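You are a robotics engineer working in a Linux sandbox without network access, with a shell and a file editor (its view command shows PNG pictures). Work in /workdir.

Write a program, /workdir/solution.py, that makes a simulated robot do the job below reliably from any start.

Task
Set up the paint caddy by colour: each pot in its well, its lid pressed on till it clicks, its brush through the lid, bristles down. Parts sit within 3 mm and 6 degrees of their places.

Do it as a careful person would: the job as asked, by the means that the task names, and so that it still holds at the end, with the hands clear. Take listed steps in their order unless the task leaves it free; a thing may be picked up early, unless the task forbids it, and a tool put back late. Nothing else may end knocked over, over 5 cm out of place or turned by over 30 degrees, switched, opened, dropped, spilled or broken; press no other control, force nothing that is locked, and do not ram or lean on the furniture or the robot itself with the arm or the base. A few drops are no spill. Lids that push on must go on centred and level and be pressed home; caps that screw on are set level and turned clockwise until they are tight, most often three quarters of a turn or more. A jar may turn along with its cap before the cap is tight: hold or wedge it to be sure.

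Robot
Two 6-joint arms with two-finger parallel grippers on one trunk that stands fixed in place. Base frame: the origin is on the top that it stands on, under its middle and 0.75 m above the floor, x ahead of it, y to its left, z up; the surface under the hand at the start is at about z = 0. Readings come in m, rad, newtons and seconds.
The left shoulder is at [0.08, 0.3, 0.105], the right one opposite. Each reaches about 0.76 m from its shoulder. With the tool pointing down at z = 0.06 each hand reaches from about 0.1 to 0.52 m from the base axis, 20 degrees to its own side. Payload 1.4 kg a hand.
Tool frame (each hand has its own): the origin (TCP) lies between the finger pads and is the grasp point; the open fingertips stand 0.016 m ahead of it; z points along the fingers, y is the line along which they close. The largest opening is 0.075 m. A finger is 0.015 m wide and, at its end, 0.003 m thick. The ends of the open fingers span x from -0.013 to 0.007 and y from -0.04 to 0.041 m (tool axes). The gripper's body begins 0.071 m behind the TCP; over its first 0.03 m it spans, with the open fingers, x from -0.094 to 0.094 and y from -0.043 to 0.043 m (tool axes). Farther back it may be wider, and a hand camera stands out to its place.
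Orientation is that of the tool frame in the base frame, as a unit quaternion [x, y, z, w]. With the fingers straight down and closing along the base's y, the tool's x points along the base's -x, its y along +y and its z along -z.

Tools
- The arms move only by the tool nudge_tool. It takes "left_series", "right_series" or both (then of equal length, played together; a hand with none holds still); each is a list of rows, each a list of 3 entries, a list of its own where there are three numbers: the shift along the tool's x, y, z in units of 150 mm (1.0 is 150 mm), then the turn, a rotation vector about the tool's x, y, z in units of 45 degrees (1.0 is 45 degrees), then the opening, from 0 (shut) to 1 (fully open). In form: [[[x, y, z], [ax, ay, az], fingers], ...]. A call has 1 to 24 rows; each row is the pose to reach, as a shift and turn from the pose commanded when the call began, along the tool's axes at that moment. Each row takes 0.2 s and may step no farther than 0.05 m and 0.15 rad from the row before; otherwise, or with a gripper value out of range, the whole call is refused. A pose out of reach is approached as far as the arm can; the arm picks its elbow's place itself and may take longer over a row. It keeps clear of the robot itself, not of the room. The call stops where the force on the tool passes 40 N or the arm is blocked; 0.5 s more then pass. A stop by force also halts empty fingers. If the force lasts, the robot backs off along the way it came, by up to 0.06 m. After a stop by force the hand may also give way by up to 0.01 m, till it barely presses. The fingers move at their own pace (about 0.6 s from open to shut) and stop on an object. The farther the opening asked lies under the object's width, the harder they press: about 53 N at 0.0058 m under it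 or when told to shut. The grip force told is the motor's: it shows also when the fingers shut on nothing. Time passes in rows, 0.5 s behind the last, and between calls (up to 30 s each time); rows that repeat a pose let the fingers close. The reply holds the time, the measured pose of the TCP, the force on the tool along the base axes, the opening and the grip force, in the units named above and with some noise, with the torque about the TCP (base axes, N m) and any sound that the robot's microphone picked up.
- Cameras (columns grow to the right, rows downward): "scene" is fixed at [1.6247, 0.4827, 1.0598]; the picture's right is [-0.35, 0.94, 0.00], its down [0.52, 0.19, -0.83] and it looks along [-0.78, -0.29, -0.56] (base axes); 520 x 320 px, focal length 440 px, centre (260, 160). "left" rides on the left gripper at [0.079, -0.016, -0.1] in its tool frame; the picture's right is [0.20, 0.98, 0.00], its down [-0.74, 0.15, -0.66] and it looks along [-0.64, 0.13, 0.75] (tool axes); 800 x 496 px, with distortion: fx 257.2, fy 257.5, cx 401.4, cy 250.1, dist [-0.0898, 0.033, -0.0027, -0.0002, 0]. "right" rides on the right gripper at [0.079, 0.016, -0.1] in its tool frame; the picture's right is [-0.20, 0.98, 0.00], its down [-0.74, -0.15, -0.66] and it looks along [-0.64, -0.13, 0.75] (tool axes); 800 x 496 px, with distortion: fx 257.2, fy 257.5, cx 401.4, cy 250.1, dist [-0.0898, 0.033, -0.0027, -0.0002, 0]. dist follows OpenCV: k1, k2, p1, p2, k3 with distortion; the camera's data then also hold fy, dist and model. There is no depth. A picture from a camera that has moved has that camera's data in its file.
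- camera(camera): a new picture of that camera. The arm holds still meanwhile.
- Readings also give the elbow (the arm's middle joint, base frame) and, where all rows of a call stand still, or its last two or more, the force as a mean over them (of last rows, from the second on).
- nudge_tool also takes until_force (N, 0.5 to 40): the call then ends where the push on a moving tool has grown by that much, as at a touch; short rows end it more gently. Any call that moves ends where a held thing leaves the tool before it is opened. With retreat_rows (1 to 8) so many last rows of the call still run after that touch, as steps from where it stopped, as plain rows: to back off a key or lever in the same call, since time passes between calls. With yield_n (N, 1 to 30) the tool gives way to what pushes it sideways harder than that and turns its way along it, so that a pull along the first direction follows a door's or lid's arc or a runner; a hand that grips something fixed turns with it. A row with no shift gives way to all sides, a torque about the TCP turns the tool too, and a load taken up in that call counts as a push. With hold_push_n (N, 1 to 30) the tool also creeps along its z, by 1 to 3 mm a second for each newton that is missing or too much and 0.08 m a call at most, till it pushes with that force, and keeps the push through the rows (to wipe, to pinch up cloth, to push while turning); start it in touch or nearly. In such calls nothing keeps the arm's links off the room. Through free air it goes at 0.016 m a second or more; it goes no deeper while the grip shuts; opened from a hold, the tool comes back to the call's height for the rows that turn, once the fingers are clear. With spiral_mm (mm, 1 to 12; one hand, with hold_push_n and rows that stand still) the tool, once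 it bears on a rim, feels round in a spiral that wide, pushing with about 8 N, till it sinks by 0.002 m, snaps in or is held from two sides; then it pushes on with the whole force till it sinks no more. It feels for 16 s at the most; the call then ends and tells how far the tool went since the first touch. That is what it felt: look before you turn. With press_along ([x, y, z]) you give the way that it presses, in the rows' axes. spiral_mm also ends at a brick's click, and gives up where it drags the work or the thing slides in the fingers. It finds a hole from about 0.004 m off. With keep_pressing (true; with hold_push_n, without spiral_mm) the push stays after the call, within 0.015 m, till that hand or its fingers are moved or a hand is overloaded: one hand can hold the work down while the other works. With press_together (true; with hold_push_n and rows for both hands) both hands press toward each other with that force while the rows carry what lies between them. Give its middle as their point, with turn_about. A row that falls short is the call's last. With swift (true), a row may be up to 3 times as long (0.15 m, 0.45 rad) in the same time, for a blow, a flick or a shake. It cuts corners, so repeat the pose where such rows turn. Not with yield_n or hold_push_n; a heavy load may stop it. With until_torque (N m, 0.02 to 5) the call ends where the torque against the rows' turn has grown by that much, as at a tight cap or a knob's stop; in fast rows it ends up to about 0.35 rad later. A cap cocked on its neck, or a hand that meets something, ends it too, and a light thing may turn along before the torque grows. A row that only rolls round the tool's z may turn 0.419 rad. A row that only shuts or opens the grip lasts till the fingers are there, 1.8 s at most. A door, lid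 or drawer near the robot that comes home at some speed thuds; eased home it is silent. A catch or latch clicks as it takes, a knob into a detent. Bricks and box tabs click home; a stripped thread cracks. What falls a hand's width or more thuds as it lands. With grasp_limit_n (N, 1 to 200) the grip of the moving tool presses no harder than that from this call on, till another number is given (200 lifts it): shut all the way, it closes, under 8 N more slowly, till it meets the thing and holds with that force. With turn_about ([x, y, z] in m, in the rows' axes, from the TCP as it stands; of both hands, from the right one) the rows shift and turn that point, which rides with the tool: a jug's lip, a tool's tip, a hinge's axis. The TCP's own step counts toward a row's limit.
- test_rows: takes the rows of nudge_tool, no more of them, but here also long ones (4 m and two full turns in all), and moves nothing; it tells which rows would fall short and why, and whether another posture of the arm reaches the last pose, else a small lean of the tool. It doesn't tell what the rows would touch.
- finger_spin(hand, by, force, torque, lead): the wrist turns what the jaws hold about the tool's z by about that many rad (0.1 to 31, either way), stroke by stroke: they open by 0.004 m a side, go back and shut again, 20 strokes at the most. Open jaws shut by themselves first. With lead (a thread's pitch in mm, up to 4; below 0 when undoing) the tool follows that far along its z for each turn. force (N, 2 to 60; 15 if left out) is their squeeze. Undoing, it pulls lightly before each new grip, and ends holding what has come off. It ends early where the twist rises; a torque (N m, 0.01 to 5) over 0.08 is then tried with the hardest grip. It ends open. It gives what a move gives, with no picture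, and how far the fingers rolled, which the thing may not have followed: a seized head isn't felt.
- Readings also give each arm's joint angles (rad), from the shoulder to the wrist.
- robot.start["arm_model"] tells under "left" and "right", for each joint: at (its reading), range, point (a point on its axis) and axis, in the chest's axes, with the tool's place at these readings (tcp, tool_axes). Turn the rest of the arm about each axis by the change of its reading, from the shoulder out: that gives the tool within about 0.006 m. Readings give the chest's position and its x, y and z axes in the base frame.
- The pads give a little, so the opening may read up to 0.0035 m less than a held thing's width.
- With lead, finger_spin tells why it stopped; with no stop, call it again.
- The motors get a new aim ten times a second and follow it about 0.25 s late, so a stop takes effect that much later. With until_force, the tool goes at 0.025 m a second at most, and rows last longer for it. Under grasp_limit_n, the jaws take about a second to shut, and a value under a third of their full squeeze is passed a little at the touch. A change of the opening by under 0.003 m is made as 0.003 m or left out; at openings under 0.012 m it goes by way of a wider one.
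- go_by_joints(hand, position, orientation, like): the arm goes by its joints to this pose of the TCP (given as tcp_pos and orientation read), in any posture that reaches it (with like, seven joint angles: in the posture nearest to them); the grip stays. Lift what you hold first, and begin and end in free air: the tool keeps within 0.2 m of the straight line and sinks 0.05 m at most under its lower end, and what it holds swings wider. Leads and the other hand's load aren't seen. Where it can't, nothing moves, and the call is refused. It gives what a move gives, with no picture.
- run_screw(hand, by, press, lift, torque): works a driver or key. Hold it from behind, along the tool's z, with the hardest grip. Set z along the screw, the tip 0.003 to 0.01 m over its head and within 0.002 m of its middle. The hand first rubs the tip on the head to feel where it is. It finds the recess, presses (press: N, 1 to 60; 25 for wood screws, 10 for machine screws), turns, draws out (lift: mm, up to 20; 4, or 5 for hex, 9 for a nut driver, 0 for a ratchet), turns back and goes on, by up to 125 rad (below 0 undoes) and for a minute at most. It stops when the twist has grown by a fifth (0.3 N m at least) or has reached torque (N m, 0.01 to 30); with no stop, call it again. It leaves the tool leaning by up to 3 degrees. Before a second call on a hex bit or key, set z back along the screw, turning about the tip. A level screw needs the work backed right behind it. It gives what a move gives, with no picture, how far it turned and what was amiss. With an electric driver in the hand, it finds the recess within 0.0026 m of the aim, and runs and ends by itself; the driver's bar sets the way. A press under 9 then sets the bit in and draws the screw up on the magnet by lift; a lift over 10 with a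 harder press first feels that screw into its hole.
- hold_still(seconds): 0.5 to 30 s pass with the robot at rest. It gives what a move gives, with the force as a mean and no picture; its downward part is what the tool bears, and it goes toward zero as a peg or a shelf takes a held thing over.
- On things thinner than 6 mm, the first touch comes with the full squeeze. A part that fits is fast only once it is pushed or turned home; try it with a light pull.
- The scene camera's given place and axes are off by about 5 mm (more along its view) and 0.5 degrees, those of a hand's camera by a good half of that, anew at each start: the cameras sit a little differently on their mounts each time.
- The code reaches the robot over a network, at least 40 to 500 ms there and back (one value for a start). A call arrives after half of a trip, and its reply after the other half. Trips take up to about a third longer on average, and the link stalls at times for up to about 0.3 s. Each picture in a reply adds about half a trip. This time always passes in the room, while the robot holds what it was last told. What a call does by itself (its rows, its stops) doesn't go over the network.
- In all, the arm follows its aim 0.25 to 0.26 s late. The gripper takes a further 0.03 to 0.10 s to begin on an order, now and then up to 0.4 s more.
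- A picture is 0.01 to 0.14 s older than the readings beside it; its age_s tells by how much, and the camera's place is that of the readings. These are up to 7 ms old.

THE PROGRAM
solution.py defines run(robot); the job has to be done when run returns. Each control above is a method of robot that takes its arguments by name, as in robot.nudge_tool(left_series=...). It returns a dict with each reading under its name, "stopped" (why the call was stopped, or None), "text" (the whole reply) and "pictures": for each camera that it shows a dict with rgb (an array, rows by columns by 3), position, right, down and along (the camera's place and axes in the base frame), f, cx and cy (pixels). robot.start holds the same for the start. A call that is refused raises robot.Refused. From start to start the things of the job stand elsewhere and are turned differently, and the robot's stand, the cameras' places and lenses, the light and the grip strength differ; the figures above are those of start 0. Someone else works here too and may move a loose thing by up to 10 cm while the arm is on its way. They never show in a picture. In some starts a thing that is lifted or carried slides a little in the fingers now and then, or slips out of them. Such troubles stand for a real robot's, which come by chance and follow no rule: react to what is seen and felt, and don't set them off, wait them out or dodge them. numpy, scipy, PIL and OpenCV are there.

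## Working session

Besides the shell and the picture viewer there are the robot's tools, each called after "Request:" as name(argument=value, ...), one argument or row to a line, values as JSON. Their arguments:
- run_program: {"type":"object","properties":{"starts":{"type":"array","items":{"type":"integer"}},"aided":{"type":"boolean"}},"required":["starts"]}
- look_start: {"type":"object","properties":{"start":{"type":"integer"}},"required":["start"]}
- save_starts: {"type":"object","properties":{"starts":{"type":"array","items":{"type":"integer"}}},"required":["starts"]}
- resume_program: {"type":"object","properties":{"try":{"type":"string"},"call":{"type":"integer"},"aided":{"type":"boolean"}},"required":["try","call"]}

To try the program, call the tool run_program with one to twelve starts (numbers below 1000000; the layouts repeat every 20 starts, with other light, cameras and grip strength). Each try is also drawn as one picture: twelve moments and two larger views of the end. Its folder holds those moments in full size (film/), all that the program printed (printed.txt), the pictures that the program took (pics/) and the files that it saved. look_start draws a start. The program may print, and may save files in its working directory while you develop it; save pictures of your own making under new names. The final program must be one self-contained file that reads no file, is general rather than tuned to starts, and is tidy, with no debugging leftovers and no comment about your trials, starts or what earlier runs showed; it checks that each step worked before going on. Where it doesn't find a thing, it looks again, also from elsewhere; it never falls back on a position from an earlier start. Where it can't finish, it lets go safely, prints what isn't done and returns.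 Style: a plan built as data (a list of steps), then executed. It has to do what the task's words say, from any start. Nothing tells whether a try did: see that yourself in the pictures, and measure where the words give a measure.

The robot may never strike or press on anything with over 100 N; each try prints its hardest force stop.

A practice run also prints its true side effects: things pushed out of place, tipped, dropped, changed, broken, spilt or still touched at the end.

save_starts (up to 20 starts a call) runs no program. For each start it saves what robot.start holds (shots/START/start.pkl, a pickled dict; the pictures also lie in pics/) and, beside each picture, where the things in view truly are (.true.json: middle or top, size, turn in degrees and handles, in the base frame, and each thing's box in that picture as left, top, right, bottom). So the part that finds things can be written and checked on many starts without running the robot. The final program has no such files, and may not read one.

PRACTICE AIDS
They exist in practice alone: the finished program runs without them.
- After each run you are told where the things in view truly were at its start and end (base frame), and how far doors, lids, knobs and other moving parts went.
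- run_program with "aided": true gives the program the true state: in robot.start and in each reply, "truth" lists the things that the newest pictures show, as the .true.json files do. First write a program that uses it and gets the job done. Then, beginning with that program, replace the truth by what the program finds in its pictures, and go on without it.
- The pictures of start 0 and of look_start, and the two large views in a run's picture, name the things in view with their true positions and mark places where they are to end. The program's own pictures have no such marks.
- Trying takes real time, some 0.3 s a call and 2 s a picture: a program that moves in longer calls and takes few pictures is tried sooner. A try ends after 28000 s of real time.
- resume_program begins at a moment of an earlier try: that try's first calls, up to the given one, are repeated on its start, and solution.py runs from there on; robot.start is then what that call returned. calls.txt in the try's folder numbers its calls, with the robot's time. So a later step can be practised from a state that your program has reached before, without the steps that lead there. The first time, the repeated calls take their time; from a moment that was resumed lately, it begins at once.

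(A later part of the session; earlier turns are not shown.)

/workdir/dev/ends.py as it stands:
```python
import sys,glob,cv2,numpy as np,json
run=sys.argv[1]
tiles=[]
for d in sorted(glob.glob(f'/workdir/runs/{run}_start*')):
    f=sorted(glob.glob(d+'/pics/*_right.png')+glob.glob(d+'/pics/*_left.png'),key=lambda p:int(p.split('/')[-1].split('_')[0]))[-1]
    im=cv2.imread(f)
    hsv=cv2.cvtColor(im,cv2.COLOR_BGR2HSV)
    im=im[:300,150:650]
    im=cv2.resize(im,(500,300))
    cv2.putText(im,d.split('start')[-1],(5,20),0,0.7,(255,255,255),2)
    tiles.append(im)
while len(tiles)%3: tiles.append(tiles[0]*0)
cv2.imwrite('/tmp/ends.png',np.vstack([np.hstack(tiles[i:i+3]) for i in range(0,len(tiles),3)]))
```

View /tmp/ends.png

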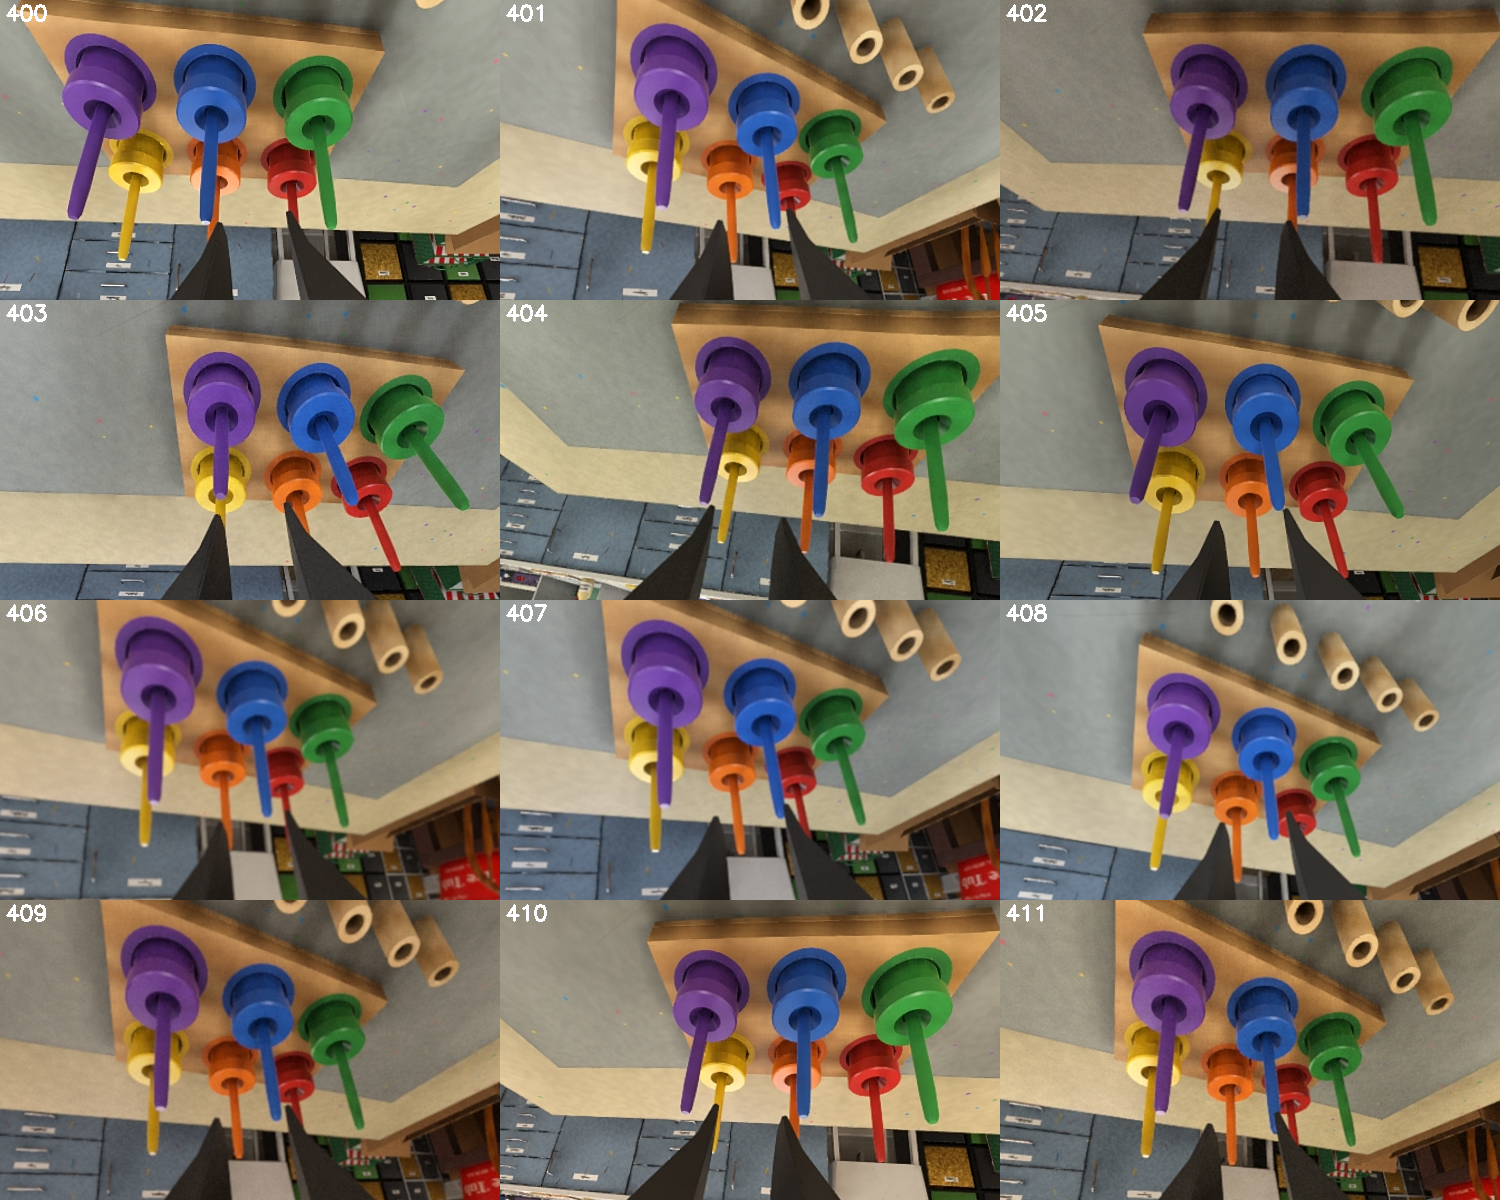

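Request:
run_program(
  starts=[412,413,414,415,416,417,418,419,423,425,436,438],
)

```text
start 412: the program ran to its end; ended at 752 s after 607 calls; force stops 0; side effects: none; picture: runs/022_start412/film.png
truly, at the start (base frame, m): non-spill pot middle [0.391, 0.265, 0.037], turned -161.0 degrees; stubby brush middle [0.25, -0.1, 0.084], turned 0.0 degrees; non-spill pot middle [0.207, 0.163, 0.037], turned -51.0 degrees; stubby brush middle [0.25, 0.05, 0.084], turned 0.0 degrees; non-spill pot middle [0.461, 0.265, 0.037], turned 0.0 degrees; stubby brush middle [0.25, -0.05, 0.084], turned 0.0 degrees; non-spill pot middle [0.373, 0.18, 0.037], turned 0.0 degrees; stubby brush middle [0.25, -0.15, 0.084], turned 0.0 degrees; non-spill pot middle [0.461, 0.18, 0.037], turned 0.0 degrees; stubby brush middle [0.25, 0.1, 0.084], turned 0.0 degrees; non-spill pot middle [0.233, 0.252, 0.037], turned 102.0 degrees; stubby brush middle [0.25, 0.0, 0.084], turned 0.0 degrees; funnel lid middle [0.387, -0.207, 0.017], turned 1.0 degrees; funnel lid middle [0.418, -0.41, 0.017], turned -24.0 degrees; funnel lid middle [0.256, -0.388, 0.017], turned 1.0 degrees; funnel lid middle [0.461, -0.23, 0.017], turned 0.0 degrees
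truly, at the end (base frame, m): non-spill pot middle [0.433, 0.064, 0.045], turned 143.0 degrees; stubby brush middle [0.434, 0.064, 0.096], turned 30.0 degrees; non-spill pot middle [0.434, -0.025, 0.045], turned -14.0 degrees; stubby brush middle [0.435, -0.025, 0.096], turned -38.0 degrees; non-spill pot middle [0.435, -0.114, 0.045], turned -31.0 degrees; stubby brush middle [0.435, -0.114, 0.096], turned -53.0 degrees; non-spill pot middle [0.346, 0.064, 0.045], turned -37.0 degrees; stubby brush middle [0.346, 0.065, 0.096], turned 15.0 degrees; non-spill pot middle [0.346, -0.026, 0.045], turned -53.0 degrees; stubby brush middle [0.345, -0.026, 0.096], turned -14.0 degrees; non-spill pot middle [0.346, -0.113, 0.045], turned 21.0 degrees; stubby brush middle [0.346, -0.113, 0.096], turned -21.0 degrees; funnel lid middle [0.433, 0.064, 0.069], turned -2.0 degrees; funnel lid middle [0.434, -0.025, 0.069], turned 28.0 degrees; funnel lid middle [0.435, -0.114, 0.069], turned 45.0 degrees; funnel lid middle [0.346, 0.065, 0.069], turned 62.0 degrees
The caddy is set up.

start 413: the program ran to its end; ended at 838 s after 630 calls; force stops 0; side effects: none; picture: runs/022_start413/film.png
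truly, at the start (base frame, m): non-spill pot middle [0.32, 0.174, 0.037], turned 31.0 degrees; stubby brush middle [0.247, -0.201, 0.084], turned 3.0 degrees; non-spill pot middle [0.23, 0.057, 0.037], turned 170.0 degrees; stubby brush middle [0.248, -0.051, 0.084], turned 3.0 degrees; non-spill pot middle [0.446, 0.255, 0.037], turned 161.0 degrees; stubby brush middle [0.248, -0.151, 0.084], turned 2.0 degrees; non-spill pot middle [0.372, 0.079, 0.037], turned 0.0 degrees; non-spill pot middle [0.487, 0.098, 0.037], turned -179.0 degrees; stubby brush middle [0.249, -0.001, 0.084], turned 2.0 degrees; non-spill pot middle [0.192, 0.164, 0.037], turned 142.0 degrees; stubby brush middle [0.248, -0.101, 0.084], turned 2.0 degrees; funnel lid middle [0.372, -0.33, 0.017], turned 0.0 degrees; funnel lid middle [0.489, -0.443, 0.017], turned -12.0 degrees; funnel lid middle [0.211, -0.484, 0.017], turned 95.0 degrees; funnel lid middle [0.46, -0.33, 0.017], turned 0.0 degrees; funnel lid middle [0.284, -0.33, 0.017], turned 0.0 degrees
truly, at the end (base frame, m): non-spill pot middle [0.434, -0.037, 0.045], turned 0.0 degrees; stubby brush middle [0.434, -0.038, 0.096], turned 34.0 degrees; non-spill pot middle [0.433, -0.126, 0.045], turned 110.0 degrees; stubby brush middle [0.434, -0.125, 0.096], turned -57.0 degrees; non-spill pot middle [0.434, -0.214, 0.045], turned 139.0 degrees; stubby brush middle [0.435, -0.214, 0.096], turned -58.0 degrees; non-spill pot middle [0.345, -0.037, 0.045], turned -24.0 degrees; stubby brush middle [0.345, -0.037, 0.096], turned 21.0 degrees; non-spill pot middle [0.345, -0.126, 0.045], turned 142.0 degrees; stubby brush middle [0.344, -0.125, 0.096], turned -30.0 degrees; non-spill pot middle [0.345, -0.213, 0.045], turned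 110.0 degrees; stubby brush middle [0.344, -0.213, 0.096], turned -27.0 degrees; funnel lid middle [0.434, -0.037, 0.069], turned 68.0 degrees; funnel lid middle [0.433, -0.126, 0.069], turned 41.0 degrees; funnel lid middle [0.434, -0.214, 0.069], turned 149.0 degrees; funnel lid middle [0.345, -0.037, 0.069], turned 67.0 degrees
The caddy is set up.

start 414: the program ran to its end; ended at 819 s after 666 calls; force stops 0; side effects: none; picture: runs/022_start414/film.png
truly, at the start (base frame, m): non-spill pot middle [0.373, 0.215, 0.037], turned 0.0 degrees; stubby brush middle [0.25, -0.15, 0.084], turned 0.0 degrees; non-spill pot middle [0.209, 0.175, 0.037], turned 63.0 degrees; stubby brush middle [0.25, 0.0, 0.084], turned 0.0 degrees; non-spill pot middle [0.407, 0.306, 0.037], turned -171.0 degrees; stubby brush middle [0.25, -0.1, 0.084], turned 0.0 degrees; non-spill pot middle [0.373, 0.13, 0.037], turned 0.0 degrees; non-spill pot middle [0.461, 0.13, 0.037], turned 0.0 degrees; stubby brush middle [0.25, 0.05, 0.084], turned 0.0 degrees; non-spill pot middle [0.298, 0.192, 0.037], turned 146.0 degrees; stubby brush middle [0.25, -0.05, 0.084], turned 0.0 degrees; funnel lid middle [0.373, -0.28, 0.017], turned 0.0 degrees; funnel lid middle [0.469, -0.388, 0.017], turned -8.0 degrees; funnel lid middle [0.247, -0.438, 0.017], turned -82.0 degrees; funnel lid middle [0.461, -0.28, 0.017], turned 0.0 degrees; funnel lid middle [0.254, -0.299, 0.017], turned 127.0 degrees
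truly, at the end (base frame, m): non-spill pot middle [0.435, 0.013, 0.045], turned -17.0 degrees; stubby brush middle [0.434, 0.012, 0.096], turned 28.0 degrees; non-spill pot middle [0.434, -0.075, 0.045], turned 25.0 degrees; stubby brush middle [0.435, -0.076, 0.096], turned -50.0 degrees; non-spill pot middle [0.434, -0.164, 0.045], turned 150.0 degrees; stubby brush middle [0.434, -0.164, 0.096], turned -53.0 degrees; non-spill pot middle [0.346, 0.014, 0.045], turned -24.0 degrees; stubby brush middle [0.346, 0.014, 0.096], turned 15.0 degrees; non-spill pot middle [0.346, -0.075, 0.045], turned -47.0 degrees; stubby brush middle [0.347, -0.075, 0.096], turned -23.0 degrees; non-spill pot middle [0.346, -0.163, 0.045], turned 93.0 degrees; stubby brush middle [0.346, -0.163, 0.096], turned -30.0 degrees; funnel lid middle [0.435, 0.013, 0.069], turned 37.0 degrees; funnel lid middle [0.434, -0.075, 0.069], turned -10.0 degrees; funnel lid middle [0.434, -0.164, 0.069], turned -45.0 degrees; funnel lid middle [0.346, 0.014, 0.069], turned 60.0 degrees
orange lid: things have moved
The caddy is set up.

start 415: the program ran to its end; ended at 782 s after 585 calls; force stops 0; side effects: none; picture: runs/022_start415/film.png
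truly, at the start (base frame, m): non-spill pot middle [0.373, 0.215, 0.037], turned 0.0 degrees; stubby brush middle [0.25, -0.15, 0.084], turned 0.0 degrees; non-spill pot middle [0.201, 0.094, 0.037], turned 168.0 degrees; stubby brush middle [0.25, 0.0, 0.084], turned 0.0 degrees; non-spill pot middle [0.484, 0.226, 0.037], turned -136.0 degrees; stubby brush middle [0.25, -0.1, 0.084], turned 0.0 degrees; non-spill pot middle [0.373, 0.146, 0.037], turned -75.0 degrees; stubby brush middle [0.25, -0.2, 0.084], turned 0.0 degrees; non-spill pot middle [0.477, 0.116, 0.037], turned 139.0 degrees; stubby brush middle [0.25, 0.05, 0.084], turned 0.0 degrees; non-spill pot middle [0.246, 0.251, 0.037], turned 146.0 degrees; stubby brush middle [0.25, -0.05, 0.084], turned 0.0 degrees; funnel lid middle [0.373, -0.28, 0.017], turned 0.0 degrees; funnel lid middle [0.443, -0.452, 0.017], turned -135.0 degrees; funnel lid middle [0.287, -0.43, 0.017], turned -108.0 degrees; funnel lid middle [0.461, -0.28, 0.017], turned 0.0 degrees
truly, at the end (base frame, m): non-spill pot middle [0.434, 0.013, 0.045], turned 23.0 degrees; stubby brush middle [0.435, 0.013, 0.096], turned 28.0 degrees; non-spill pot middle [0.434, -0.075, 0.045], turned 176.0 degrees; stubby brush middle [0.433, -0.076, 0.096], turned -45.0 degrees; non-spill pot middle [0.434, -0.164, 0.045], turned -159.0 degrees; stubby brush middle [0.435, -0.165, 0.096], turned -66.0 degrees; non-spill pot middle [0.347, 0.014, 0.045], turned -104.0 degrees; stubby brush middle [0.346, 0.013, 0.096], turned 15.0 degrees; non-spill pot middle [0.345, -0.076, 0.045], turned 96.0 degrees; stubby brush middle [0.346, -0.075, 0.096], turned -23.0 degrees; non-spill pot middle [0.345, -0.163, 0.045], turned 58.0 degrees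; stubby brush middle [0.345, -0.163, 0.096], turned -29.0 degrees; funnel lid middle [0.434, 0.013, 0.069], turned 15.0 degrees; funnel lid middle [0.434, -0.075, 0.069], turned -74.0 degrees; funnel lid middle [0.434, -0.164, 0.069], turned -54.0 degrees; funnel lid middle [0.347, 0.014, 0.069], turned 61.0 degrees
green pot: things have moved
The caddy is set up.

start 416: the program ran to its end; ended at 818 s after 734 calls; force stops 0; side effects: none; picture: runs/022_start416/film.png
truly, at the start (base frame, m): non-spill pot middle [0.427, 0.303, 0.037], turned 36.0 degrees; stubby brush middle [0.25, -0.15, 0.084], turned 0.0 degrees; non-spill pot middle [0.298, 0.131, 0.037], turned 45.0 degrees; stubby brush middle [0.25, 0.0, 0.084], turned 0.0 degrees; non-spill pot middle [0.461, 0.215, 0.037], turned 0.0 degrees; stubby brush middle [0.25, -0.1, 0.084], turned 0.0 degrees; non-spill pot middle [0.373, 0.13, 0.037], turned 0.0 degrees; stubby brush middle [0.25, -0.2, 0.084], turned 0.0 degrees; non-spill pot middle [0.461, 0.13, 0.037], turned 0.0 degrees; stubby brush middle [0.25, 0.05, 0.084], turned 0.0 degrees; non-spill pot middle [0.227, 0.269, 0.037], turned -35.0 degrees; stubby brush middle [0.25, -0.05, 0.084], turned 0.0 degrees; funnel lid middle [0.373, -0.28, 0.017], turned 0.0 degrees; funnel lid middle [0.455, -0.34, 0.017], turned 95.0 degrees; funnel lid middle [0.189, -0.359, 0.017], turned 106.0 degrees; funnel lid middle [0.471, -0.255, 0.017], turned -91.0 degrees
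truly, at the end (base frame, m): non-spill pot middle [0.434, 0.013, 0.045], turned 0.0 degrees; stubby brush middle [0.433, 0.012, 0.096], turned -53.0 degrees; non-spill pot middle [0.434, -0.075, 0.045], turned 38.0 degrees; stubby brush middle [0.434, -0.076, 0.096], turned -51.0 degrees; non-spill pot middle [0.434, -0.162, 0.045], turned -7.0 degrees; stubby brush middle [0.434, -0.164, 0.096], turned -53.0 degrees; non-spill pot middle [0.346, 0.015, 0.045], turned -23.0 degrees; stubby brush middle [0.347, 0.015, 0.096], turned 15.0 degrees; non-spill pot middle [0.346, -0.075, 0.045], turned -49.0 degrees; stubby brush middle [0.346, -0.074, 0.096], turned -22.0 degrees; non-spill pot middle [0.346, -0.162, 0.045], turned -135.0 degrees; stubby brush middle [0.346, -0.162, 0.096], turned -31.0 degrees; funnel lid middle [0.434, 0.013, 0.069], turned 8.0 degrees; funnel lid middle [0.434, -0.075, 0.069], turned 117.0 degrees; funnel lid middle [0.434, -0.162, 0.069], turned -171.0 degrees; funnel lid middle [0.346, 0.015, 0.069], turned -99.0 degrees
The caddy is set up.

start 417: the program ran to its end; ended at 719 s after 573 calls; force stops 0; side effects: none; picture: runs/022_start417/film.png
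truly, at the start (base frame, m): non-spill pot middle [0.335, 0.209, 0.037], turned 58.0 degrees; stubby brush middle [0.25, -0.15, 0.084], turned 0.0 degrees; non-spill pot middle [0.192, 0.131, 0.037], turned -139.0 degrees; stubby brush middle [0.25, 0.0, 0.084], turned 0.0 degrees; non-spill pot middle [0.46, 0.268, 0.037], turned 36.0 degrees; stubby brush middle [0.25, -0.1, 0.084], turned 0.0 degrees; non-spill pot middle [0.373, 0.13, 0.037], turned 0.0 degrees; stubby brush middle [0.25, -0.2, 0.084], turned 0.0 degrees; non-spill pot middle [0.461, 0.13, 0.037], turned 0.0 degrees; stubby brush middle [0.25, 0.05, 0.084], turned 0.0 degrees; non-spill pot middle [0.23, 0.238, 0.037], turned -16.0 degrees; stubby brush middle [0.25, -0.05, 0.084], turned 0.0 degrees; funnel lid middle [0.373, -0.28, 0.017], turned 0.0 degrees; funnel lid middle [0.496, -0.366, 0.017], turned -76.0 degrees; funnel lid middle [0.313, -0.45, 0.017], turned 152.0 degrees; funnel lid middle [0.461, -0.28, 0.017], turned 0.0 degrees
truly, at the end (base frame, m): non-spill pot middle [0.435, 0.014, 0.045], turned 35.0 degrees; stubby brush middle [0.435, 0.013, 0.096], turned 31.0 degrees; non-spill pot middle [0.433, -0.075, 0.045], turned -155.0 degrees; stubby brush middle [0.434, -0.076, 0.096], turned -53.0 degrees; non-spill pot middle [0.434, -0.163, 0.045], turned -8.0 degrees; stubby brush middle [0.434, -0.164, 0.096], turned -52.0 degrees; non-spill pot middle [0.347, 0.014, 0.045], turned -15.0 degrees; stubby brush middle [0.348, 0.014, 0.096], turned 15.0 degrees; non-spill pot middle [0.345, -0.075, 0.045], turned -37.0 degrees; stubby brush middle [0.346, -0.076, 0.096], turned -22.0 degrees; non-spill pot middle [0.345, -0.162, 0.045], turned -99.0 degrees; stubby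 brush middle [0.346, -0.163, 0.096], turned -22.0 degrees; funnel lid middle [0.435, 0.014, 0.069], turned 15.0 degrees; funnel lid middle [0.433, -0.075, 0.069], turned -34.0 degrees; funnel lid middle [0.434, -0.163, 0.069], turned -155.0 degrees; funnel lid middle [0.347, 0.014, 0.069], turned 61.0 degrees
The caddy is set up.

start 418: the program ran to its end; ended at 1058 s after 846 calls; force stops 0; side effects: none; picture: runs/022_start418/film.png
truly, at the start (base frame, m): non-spill pot middle [0.242, -0.188, 0.037], turned -62.0 degrees; stubby brush middle [0.4, 0.2, 0.084], turned -180.0 degrees; non-spill pot middle [0.371, -0.06, 0.037], turned 30.0 degrees; stubby brush middle [0.4, 0.05, 0.084], turned 180.0 degrees; non-spill pot middle [0.125, -0.157, 0.033], turned -134.0 degrees; stubby brush middle [0.4, 0.15, 0.084], turned 180.0 degrees; non-spill pot middle [0.277, -0.08, 0.037], turned -180.0 degrees; stubby brush middle [0.4, 0.25, 0.084], turned 180.0 degrees; non-spill pot middle [0.189, -0.08, 0.037], turned -180.0 degrees; stubby brush middle [0.4, 0.0, 0.084], turned -180.0 degrees; non-spill pot middle [0.316, -0.174, 0.037], turned 179.0 degrees; stubby brush middle [0.4, 0.1, 0.084], turned -180.0 degrees; funnel lid middle [0.277, 0.33, 0.017], turned -180.0 degrees; funnel lid middle [0.189, 0.415, 0.017], turned -180.0 degrees; funnel lid middle [0.347, 0.353, 0.017], turned 89.0 degrees; funnel lid middle [0.189, 0.33, 0.017], turned -180.0 degrees
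truly, at the end (base frame, m): non-spill pot middle [0.215, 0.036, 0.045], turned -32.0 degrees; stubby brush middle [0.215, 0.036, 0.096], turned 150.0 degrees; non-spill pot middle [0.216, 0.124, 0.045], turned 52.0 degrees; stubby brush middle [0.217, 0.123, 0.096], turned 156.0 degrees; non-spill pot middle [0.216, 0.213, 0.045], turned 143.0 degrees; stubby brush middle [0.216, 0.212, 0.096], turned 164.0 degrees; non-spill pot middle [0.305, 0.036, 0.045], turned -173.0 degrees; stubby brush middle [0.305, 0.037, 0.096], turned 165.0 degrees; non-spill pot middle [0.304, 0.124, 0.045], turned 179.0 degrees; stubby brush middle [0.303, 0.125, 0.096], turned -143.0 degrees; non-spill pot middle [0.303, 0.214, 0.045], turned -175.0 degrees; stubby brush middle [0.304, 0.213, 0.096], turned -106.0 degrees; funnel lid middle [0.215, 0.036, 0.069], turned 113.0 degrees; funnel lid middle [0.216, 0.124, 0.069], turned 37.0 degrees; funnel lid middle [0.216, 0.213, 0.069], turned 67.0 degrees; funnel lid middle [0.305, 0.036, 0.069], turned 59.0 degrees
blue pot: things have moved
yellow pot: things have moved
The caddy is set up.

start 419: the program ran to its end; ended at 766 s after 594 calls; force stops 0; side effects: none; picture: runs/022_start419/film.png
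truly, at the start (base frame, m): non-spill pot middle [0.42, 0.304, 0.037], turned -95.0 degrees; stubby brush middle [0.25, -0.15, 0.084], turned 0.0 degrees; non-spill pot middle [0.214, 0.211, 0.037], turned -161.0 degrees; stubby brush middle [0.25, 0.0, 0.084], turned 0.0 degrees; non-spill pot middle [0.456, 0.235, 0.037], turned -175.0 degrees; stubby brush middle [0.25, -0.1, 0.084], turned 0.0 degrees; non-spill pot middle [0.373, 0.13, 0.037], turned 0.0 degrees; stubby brush middle [0.25, -0.2, 0.084], turned 0.0 degrees; non-spill pot middle [0.461, 0.13, 0.037], turned 0.0 degrees; stubby brush middle [0.25, 0.05, 0.084], turned 0.0 degrees; non-spill pot middle [0.341, 0.314, 0.037], turned -87.0 degrees; stubby brush middle [0.25, -0.05, 0.084], turned 0.0 degrees; funnel lid middle [0.373, -0.28, 0.017], turned 0.0 degrees; funnel lid middle [0.461, -0.365, 0.017], turned 0.0 degrees; funnel lid middle [0.23, -0.367, 0.017], turned 18.0 degrees; funnel lid middle [0.461, -0.28, 0.017], turned 0.0 degrees
truly, at the end (base frame, m): non-spill pot middle [0.435, 0.014, 0.045], turned -133.0 degrees; stubby brush middle [0.435, 0.015, 0.096], turned 32.0 degrees; non-spill pot middle [0.434, -0.074, 0.045], turned 154.0 degrees; stubby brush middle [0.435, -0.076, 0.096], turned -51.0 degrees; non-spill pot middle [0.435, -0.164, 0.045], turned 111.0 degrees; stubby brush middle [0.436, -0.164, 0.096], turned -53.0 degrees; non-spill pot middle [0.346, 0.014, 0.045], turned -29.0 degrees; stubby brush middle [0.347, 0.013, 0.096], turned 15.0 degrees; non-spill pot middle [0.346, -0.076, 0.045], turned -47.0 degrees; non-spill pot middle [0.346, -0.163, 0.045], turned -169.0 degrees; funnel lid middle [0.435, 0.014, 0.069], turned 15.0 degrees; funnel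 lid middle [0.434, -0.075, 0.069], turned 61.0 degrees; funnel lid middle [0.435, -0.164, 0.069], turned 71.0 degrees; funnel lid middle [0.346, 0.014, 0.069], turned 60.0 degrees; funnel lid middle [0.346, -0.076, 0.069], turned 84.0 degrees; funnel lid middle [0.346, -0.163, 0.069], turned 68.0 degrees
The caddy is set up.

start 423: the program ran to its end; ended at 852 s after 609 calls; force stops 0; side effects: none; picture: runs/022_start423/film.png
truly, at the start (base frame, m): non-spill pot middle [0.383, 0.148, 0.037], turned 85.0 degrees; stubby brush middle [0.247, -0.201, 0.084], turned 3.0 degrees; non-spill pot middle [0.284, 0.08, 0.037], turned 0.0 degrees; stubby brush middle [0.248, -0.051, 0.084], turned 5.0 degrees; non-spill pot middle [0.501, 0.153, 0.037], turned 119.0 degrees; stubby brush middle [0.248, -0.151, 0.084], turned 3.0 degrees; non-spill pot middle [0.361, 0.065, 0.037], turned 106.0 degrees; stubby brush middle [0.247, -0.251, 0.084], turned -13.0 degrees; non-spill pot middle [0.459, 0.079, 0.037], turned 0.0 degrees; stubby brush middle [0.249, -0.001, 0.084], turned 3.0 degrees; non-spill pot middle [0.236, 0.162, 0.037], turned 153.0 degrees; stubby brush middle [0.248, -0.101, 0.084], turned 2.0 degrees; funnel lid middle [0.372, -0.33, 0.017], turned 0.0 degrees; funnel lid middle [0.499, -0.419, 0.017], turned 160.0 degrees; funnel lid middle [0.258, -0.451, 0.017], turned 73.0 degrees; funnel lid middle [0.46, -0.33, 0.017], turned 0.0 degrees
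truly, at the end (base frame, m): non-spill pot middle [0.433, -0.037, 0.045], turned 92.0 degrees; stubby brush middle [0.434, -0.037, 0.096], turned 33.0 degrees; non-spill pot middle [0.433, -0.126, 0.045], turned -18.0 degrees; stubby brush middle [0.433, -0.126, 0.096], turned -48.0 degrees; non-spill pot middle [0.434, -0.214, 0.045], turned 15.0 degrees; stubby brush middle [0.434, -0.214, 0.096], turned -57.0 degrees; non-spill pot middle [0.346, -0.036, 0.045], turned 114.0 degrees; stubby brush middle [0.346, -0.037, 0.096], turned 17.0 degrees; non-spill pot middle [0.344, -0.126, 0.045], turned -38.0 degrees; stubby brush middle [0.343, -0.126, 0.096], turned -27.0 degrees; non-spill pot middle [0.345, -0.214, 0.045], turned 99.0 degrees; stubby brush middle [0.343, -0.214, 0.096], turned -27.0 degrees; funnel lid middle [0.433, -0.037, 0.069], turned 46.0 degrees; funnel lid middle [0.433, -0.126, 0.069], turned -157.0 degrees; funnel lid middle [0.434, -0.214, 0.069], turned 126.0 degrees; funnel lid middle [0.346, -0.036, 0.069], turned 68.0 degrees
The caddy is set up.

start 425: the program ran to its end; ended at 968 s after 588 calls; force stops 0; side effects: none; picture: runs/022_start425/film.png
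truly, at the start (base frame, m): non-spill pot middle [0.301, 0.126, 0.037], turned -22.0 degrees; stubby brush middle [0.249, -0.251, 0.084], turned -14.0 degrees; non-spill pot middle [0.186, -0.021, 0.037], turned 37.0 degrees; stubby brush middle [0.249, -0.101, 0.084], turned 0.0 degrees; non-spill pot middle [0.46, 0.115, 0.037], turned 0.0 degrees; stubby brush middle [0.249, -0.201, 0.084], turned 0.0 degrees; non-spill pot middle [0.343, 0.003, 0.037], turned 80.0 degrees; stubby brush middle [0.249, -0.3, 0.084], turned -2.0 degrees; non-spill pot middle [0.46, 0.03, 0.037], turned 0.0 degrees; stubby brush middle [0.249, -0.051, 0.084], turned 0.0 degrees; non-spill pot middle [0.216, 0.163, 0.037], turned -148.0 degrees; stubby brush middle [0.249, -0.15, 0.084], turned 0.0 degrees; funnel lid middle [0.385, -0.367, 0.017], turned 177.0 degrees; funnel lid middle [0.495, -0.504, 0.017], turned -27.0 degrees; funnel lid middle [0.239, -0.515, 0.017], turned 80.0 degrees; funnel lid middle [0.46, -0.38, 0.017], turned 0.0 degrees
truly, at the end (base frame, m): non-spill pot middle [0.434, -0.086, 0.045], turned -53.0 degrees; stubby brush middle [0.434, -0.086, 0.096], turned 10.0 degrees; non-spill pot middle [0.433, -0.176, 0.045], turned -52.0 degrees; stubby brush middle [0.433, -0.177, 0.096], turned -60.0 degrees; non-spill pot middle [0.433, -0.264, 0.045], turned -61.0 degrees; stubby brush middle [0.434, -0.264, 0.096], turned -1.0 degrees; non-spill pot middle [0.346, -0.087, 0.045], turned 63.0 degrees; stubby brush middle [0.346, -0.087, 0.096], turned 37.0 degrees; non-spill pot middle [0.345, -0.175, 0.045], turned -31.0 degrees; stubby brush middle [0.345, -0.176, 0.096], turned -30.0 degrees; non-spill pot middle [0.346, -0.263, 0.045],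 turned -162.0 degrees; stubby brush middle [0.346, -0.264, 0.096], turned -30.0 degrees; funnel lid middle [0.434, -0.086, 0.069], turned -123.0 degrees; funnel lid middle [0.433, -0.176, 0.069], turned 3.0 degrees; funnel lid middle [0.433, -0.264, 0.069], turned 146.0 degrees; funnel lid middle [0.346, -0.087, 0.069], turned 74.0 degrees
The caddy is set up.

start 436: the program ran to its end; ended at 755 s after 633 calls; force stops 0; side effects: none; picture: runs/022_start436/film.png
truly, at the start (base frame, m): non-spill pot middle [0.427, 0.303, 0.037], turned 36.0 degrees; stubby brush middle [0.25, -0.15, 0.084], turned 0.0 degrees; non-spill pot middle [0.298, 0.131, 0.037], turned 45.0 degrees; stubby brush middle [0.25, 0.0, 0.084], turned 0.0 degrees; non-spill pot middle [0.461, 0.215, 0.037], turned 0.0 degrees; stubby brush middle [0.25, -0.1, 0.084], turned 0.0 degrees; non-spill pot middle [0.373, 0.13, 0.037], turned 0.0 degrees; stubby brush middle [0.25, -0.2, 0.084], turned 0.0 degrees; non-spill pot middle [0.461, 0.13, 0.037], turned 0.0 degrees; stubby brush middle [0.25, 0.05, 0.084], turned 0.0 degrees; non-spill pot middle [0.227, 0.269, 0.037], turned -35.0 degrees; stubby brush middle [0.25, -0.05, 0.084], turned 0.0 degrees; funnel lid middle [0.373, -0.28, 0.017], turned 0.0 degrees; funnel lid middle [0.455, -0.34, 0.017], turned 95.0 degrees; funnel lid middle [0.189, -0.359, 0.017], turned 106.0 degrees; funnel lid middle [0.471, -0.255, 0.017], turned -91.0 degrees
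truly, at the end (base frame, m): non-spill pot middle [0.434, 0.013, 0.045], turned -3.0 degrees; stubby brush middle [0.435, 0.014, 0.096], turned 28.0 degrees; non-spill pot middle [0.433, -0.076, 0.045], turned 38.0 degrees; stubby brush middle [0.434, -0.076, 0.096], turned -50.0 degrees; non-spill pot middle [0.434, -0.163, 0.045], turned -22.0 degrees; stubby brush middle [0.435, -0.164, 0.096], turned -53.0 degrees; non-spill pot middle [0.347, 0.014, 0.045], turned -24.0 degrees; stubby brush middle [0.346, 0.013, 0.096], turned 15.0 degrees; non-spill pot middle [0.346, -0.075, 0.045], turned -46.0 degrees; stubby brush middle [0.346, -0.074, 0.096], turned -23.0 degrees; non-spill pot middle [0.346, -0.163, 0.045], turned -134.0 degrees; stubby brush middle [0.347, -0.164, 0.096], turned -31.0 degrees; funnel lid middle [0.434, 0.013, 0.069], turned 14.0 degrees; funnel lid middle [0.433, -0.076, 0.069], turned 117.0 degrees; funnel lid middle [0.434, -0.163, 0.069], turned -172.0 degrees; funnel lid middle [0.347, 0.014, 0.069], turned -100.0 degrees
The caddy is set up.

start 438: the program ran to its end; ended at 1038 s after 729 calls; force stops 0; side effects: none; picture: runs/022_start438/film.png
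truly, at the start (base frame, m): non-spill pot middle [0.242, -0.188, 0.037], turned -62.0 degrees; stubby brush middle [0.4, 0.2, 0.084], turned -180.0 degrees; non-spill pot middle [0.371, -0.06, 0.037], turned 30.0 degrees; stubby brush middle [0.4, 0.05, 0.084], turned 180.0 degrees; non-spill pot middle [0.125, -0.157, 0.033], turned -134.0 degrees; stubby brush middle [0.4, 0.15, 0.084], turned 180.0 degrees; non-spill pot middle [0.277, -0.08, 0.037], turned -180.0 degrees; stubby brush middle [0.4, 0.25, 0.084], turned 180.0 degrees; non-spill pot middle [0.189, -0.08, 0.037], turned -180.0 degrees; stubby brush middle [0.4, 0.0, 0.084], turned -180.0 degrees; non-spill pot middle [0.316, -0.174, 0.037], turned 179.0 degrees; stubby brush middle [0.4, 0.1, 0.084], turned -180.0 degrees; funnel lid middle [0.277, 0.33, 0.017], turned -180.0 degrees; funnel lid middle [0.189, 0.415, 0.017], turned -180.0 degrees; funnel lid middle [0.347, 0.353, 0.017], turned 89.0 degrees; funnel lid middle [0.189, 0.33, 0.017], turned -180.0 degrees
truly, at the end (base frame, m): non-spill pot middle [0.216, 0.037, 0.045], turned -24.0 degrees; stubby brush middle [0.216, 0.036, 0.096], turned 159.0 degrees; non-spill pot middle [0.215, 0.124, 0.045], turned 53.0 degrees; stubby brush middle [0.216, 0.123, 0.096], turned 157.0 degrees; non-spill pot middle [0.216, 0.213, 0.045], turned 158.0 degrees; stubby brush middle [0.216, 0.211, 0.096], turned 172.0 degrees; non-spill pot middle [0.305, 0.036, 0.045], turned -173.0 degrees; stubby brush middle [0.306, 0.038, 0.096], turned 158.0 degrees; non-spill pot middle [0.305, 0.125, 0.045], turned -153.0 degrees; stubby brush middle [0.307, 0.124, 0.096], turned -142.0 degrees; non-spill pot middle [0.304, 0.213, 0.045], turned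 -174.0 degrees; stubby brush middle [0.304, 0.213, 0.096], turned -127.0 degrees; funnel lid middle [0.216, 0.037, 0.069], turned 105.0 degrees; funnel lid middle [0.215, 0.124, 0.069], turned 68.0 degrees; funnel lid middle [0.216, 0.213, 0.069], turned 67.0 degrees; funnel lid middle [0.305, 0.036, 0.069], turned 82.0 degrees
The caddy is set up.
```

```bash
cd /workdir && python3 dev/ends.py 022
```

```text
(no output)
```

View /tmp/ends.png

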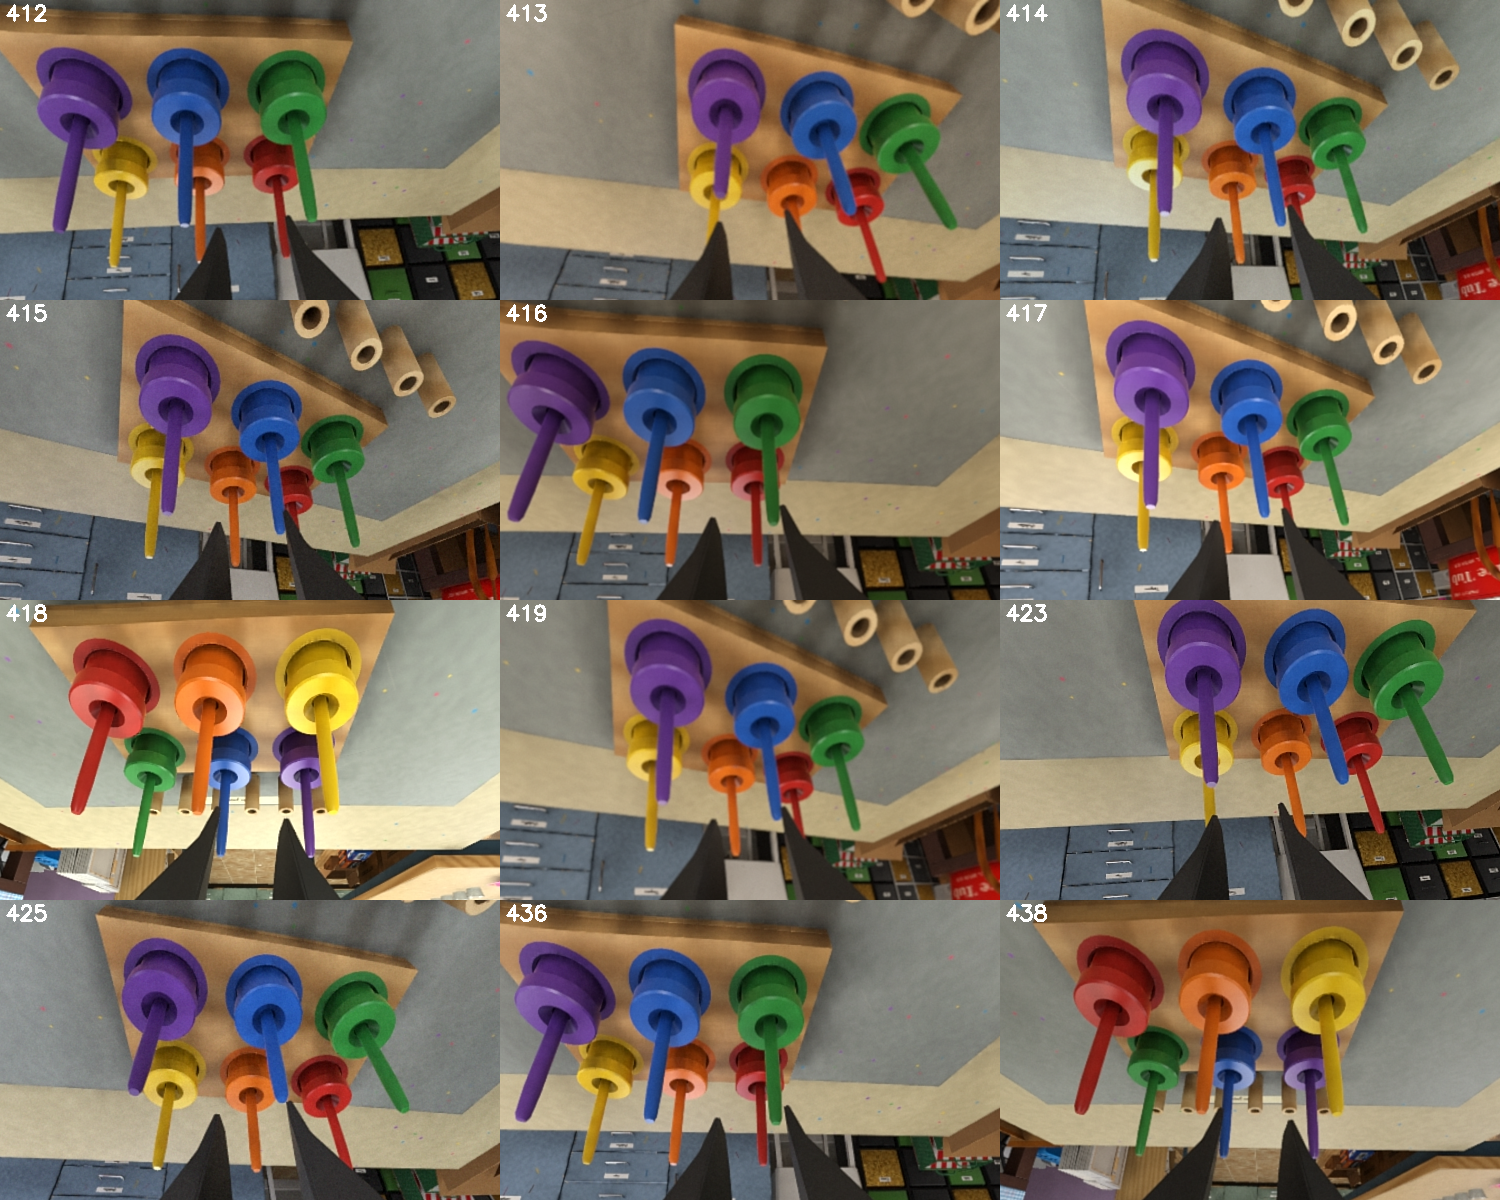

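View /workdir/runs/022_start419/film.png

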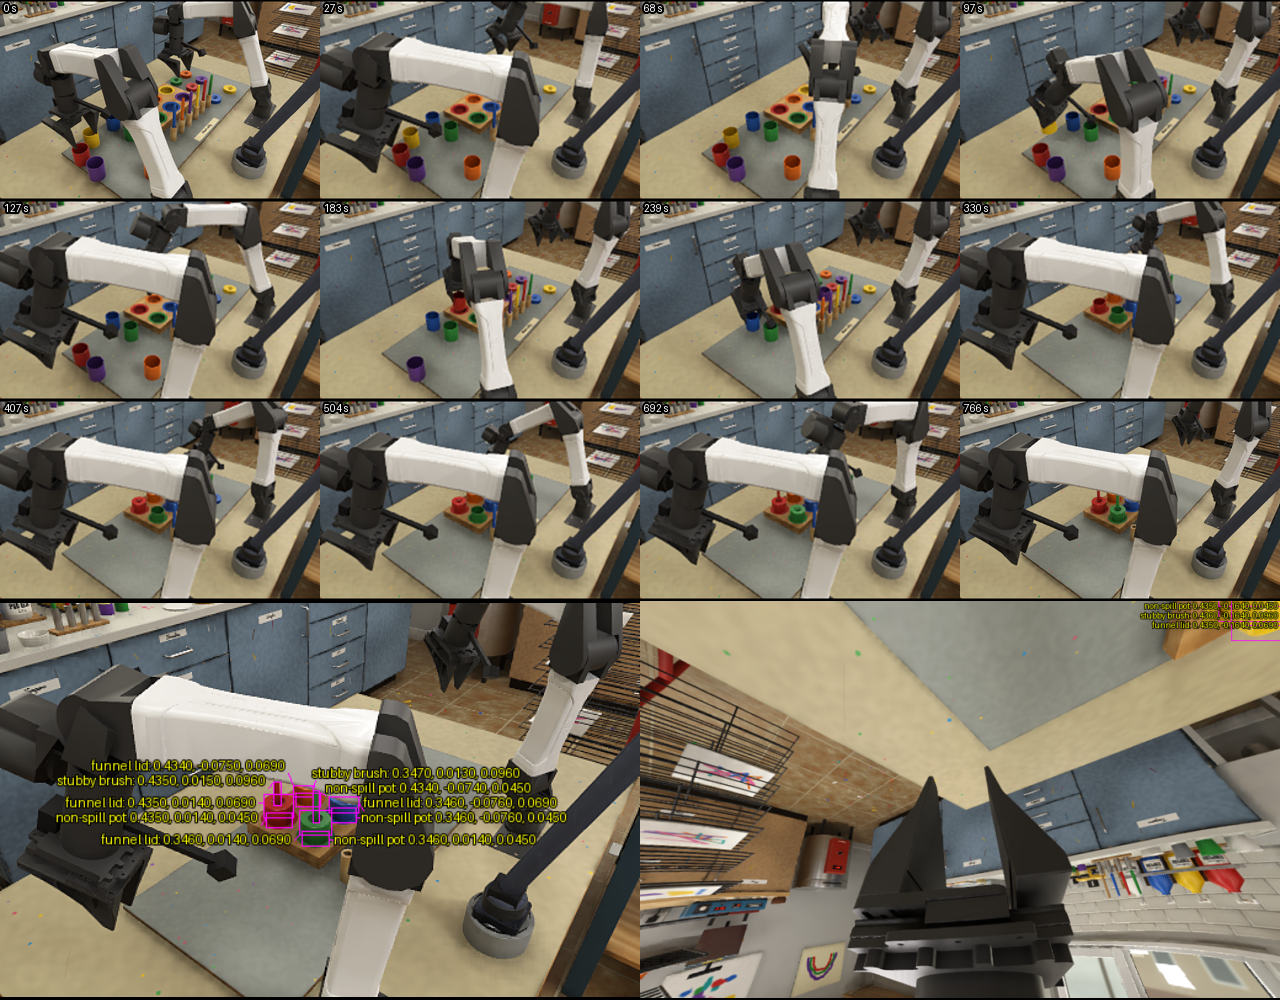

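```bash
cd /workdir && cat > dev/strip.py <<'EOF'
import sys,glob,cv2,numpy as np,json
d=glob.glob('/workdir/runs/'+sys.argv[1]+'*')[0]; a,b=int(sys.argv[2]),int(sys.argv[3])
fs=sorted(glob.glob(d+'/pics/*_right.png')+glob.glob(d+'/pics/*_left.png'),key=lambda p:int(p.split('/')[-1].split('_')[0]))
print(len(fs))
tiles=[]
for f in fs[a:b or None]:
    im=cv2.imread(f)[:330,200:600]
    im=cv2.resize(im,(200,165),interpolation=cv2.INTER_AREA)
    cv2.putText(im,f.split('/')[-1][:-4],(3,14),0,0.45,(255,255,255),1)
    tiles.append(im)
while len(tiles)%8: tiles.append(tiles[0]*0)
cv2.imwrite('/tmp/strip.png',np.vstack([np.hstack(tiles[i:i+8]) for i in range(0,len(tiles),8)]))
EOF
python3 dev/strip.py 022_start438 -48 0; for d in runs/021_* runs/022_*; do echo -n "$d "; grep -c camera $d/calls.txt; done | awk '{printf "%s:%s ", substr($1,15), $2}'
```

```text
109
400:97 401:104 402:95 403:104 404:93 405:103 406:97 407:117 408:96 409:99 410:99 411:109 412:94 413:99 414:103 415:93 416:112 417:93 418:123 419:94 423:98 425:91 436:97 438:107 
```

View /tmp/strip.png

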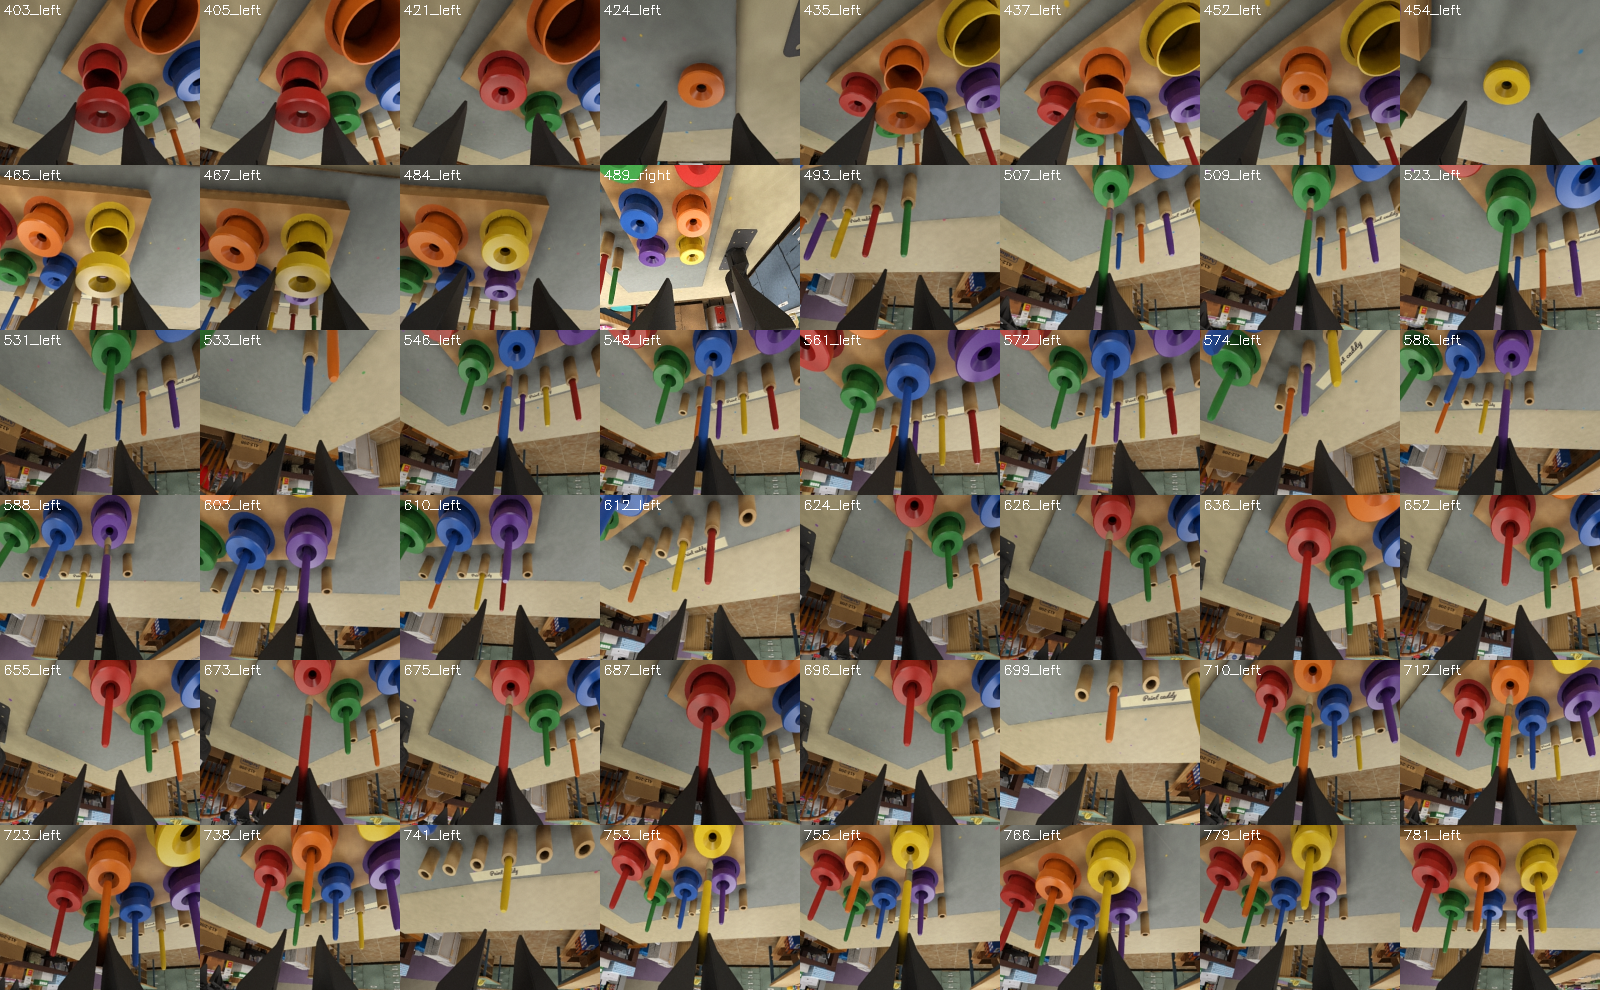

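```bash
cd /workdir && ls -d runs/*_start* | wc -l; for r in runs/0{09,1?,2?}_start*; do sed -e "s/^[a-z]* \(pot\|lid\|brush\)/\1/" $r/printed.txt | cut -c1-70; done | sort | uniq -c | sort -rn | head -30; grep -l "isn't in the fingers" runs/*/printed.txt
```

```text
109
     89 The caddy is set up.
     18 lid: things have moved
     15 brush: it isn't where it was
     13 pot: things have moved
     12 lid: it doesn't go in
      6 brush: the fingers met something
      6 [2039 p289 2670s] gap 55.7
      5 pot: it isn't seen where it was
      5 lid: the right arm was stopped: stopped in row 6 (right hand): the hel
      5 CHECKPOINT 199
      4 lid: the fingers met something
      4 [1383 p188 1824s] gap 55.7
      4 [13 p4 24s] spot ['purple', 'blue', 'green', 'yellow', 'orange', 'red'
      4 [13 p4 22s] spot ['purple', 'blue', 'green', 'yellow', 'orange', 'red'
      4 Not done: orange brush.
      4 CHECKPOINT 88
      4 CHECKPOINT 63
      4 CHECKPOINT 60
      4 CHECKPOINT 586
      4 CHECKPOINT 509
      4 CHECKPOINT 254
      4 CHECKPOINT 109
      3 pot: the fingers met something
      3 lid: the left arm was stopped: out of reach
      3 lid: it isn't in the fingers
      3 brush: things have moved
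      3 [76 p26 192s] gap 48.4
      3 [13 p4 22s] spot ['red', 'orange', 'yellow', 'green', 'blue', 'purple'
      3 [13 p4 21s] spot ['purple', 'blue', 'green', 'yellow', 'orange', 'red'
      3 [12 p4 24s] spot ['purple', 'blue', 'green', 'yellow', 'orange', 'red'
runs/014_start30/printed.txt
runs/016_start200/printed.txtsed: can't read runs/018_start318/printed.txt: No such file or directory
```

```bash
cd /workdir && python3 dev/strip.py 021_start411 -48 0
```

```text
111
```

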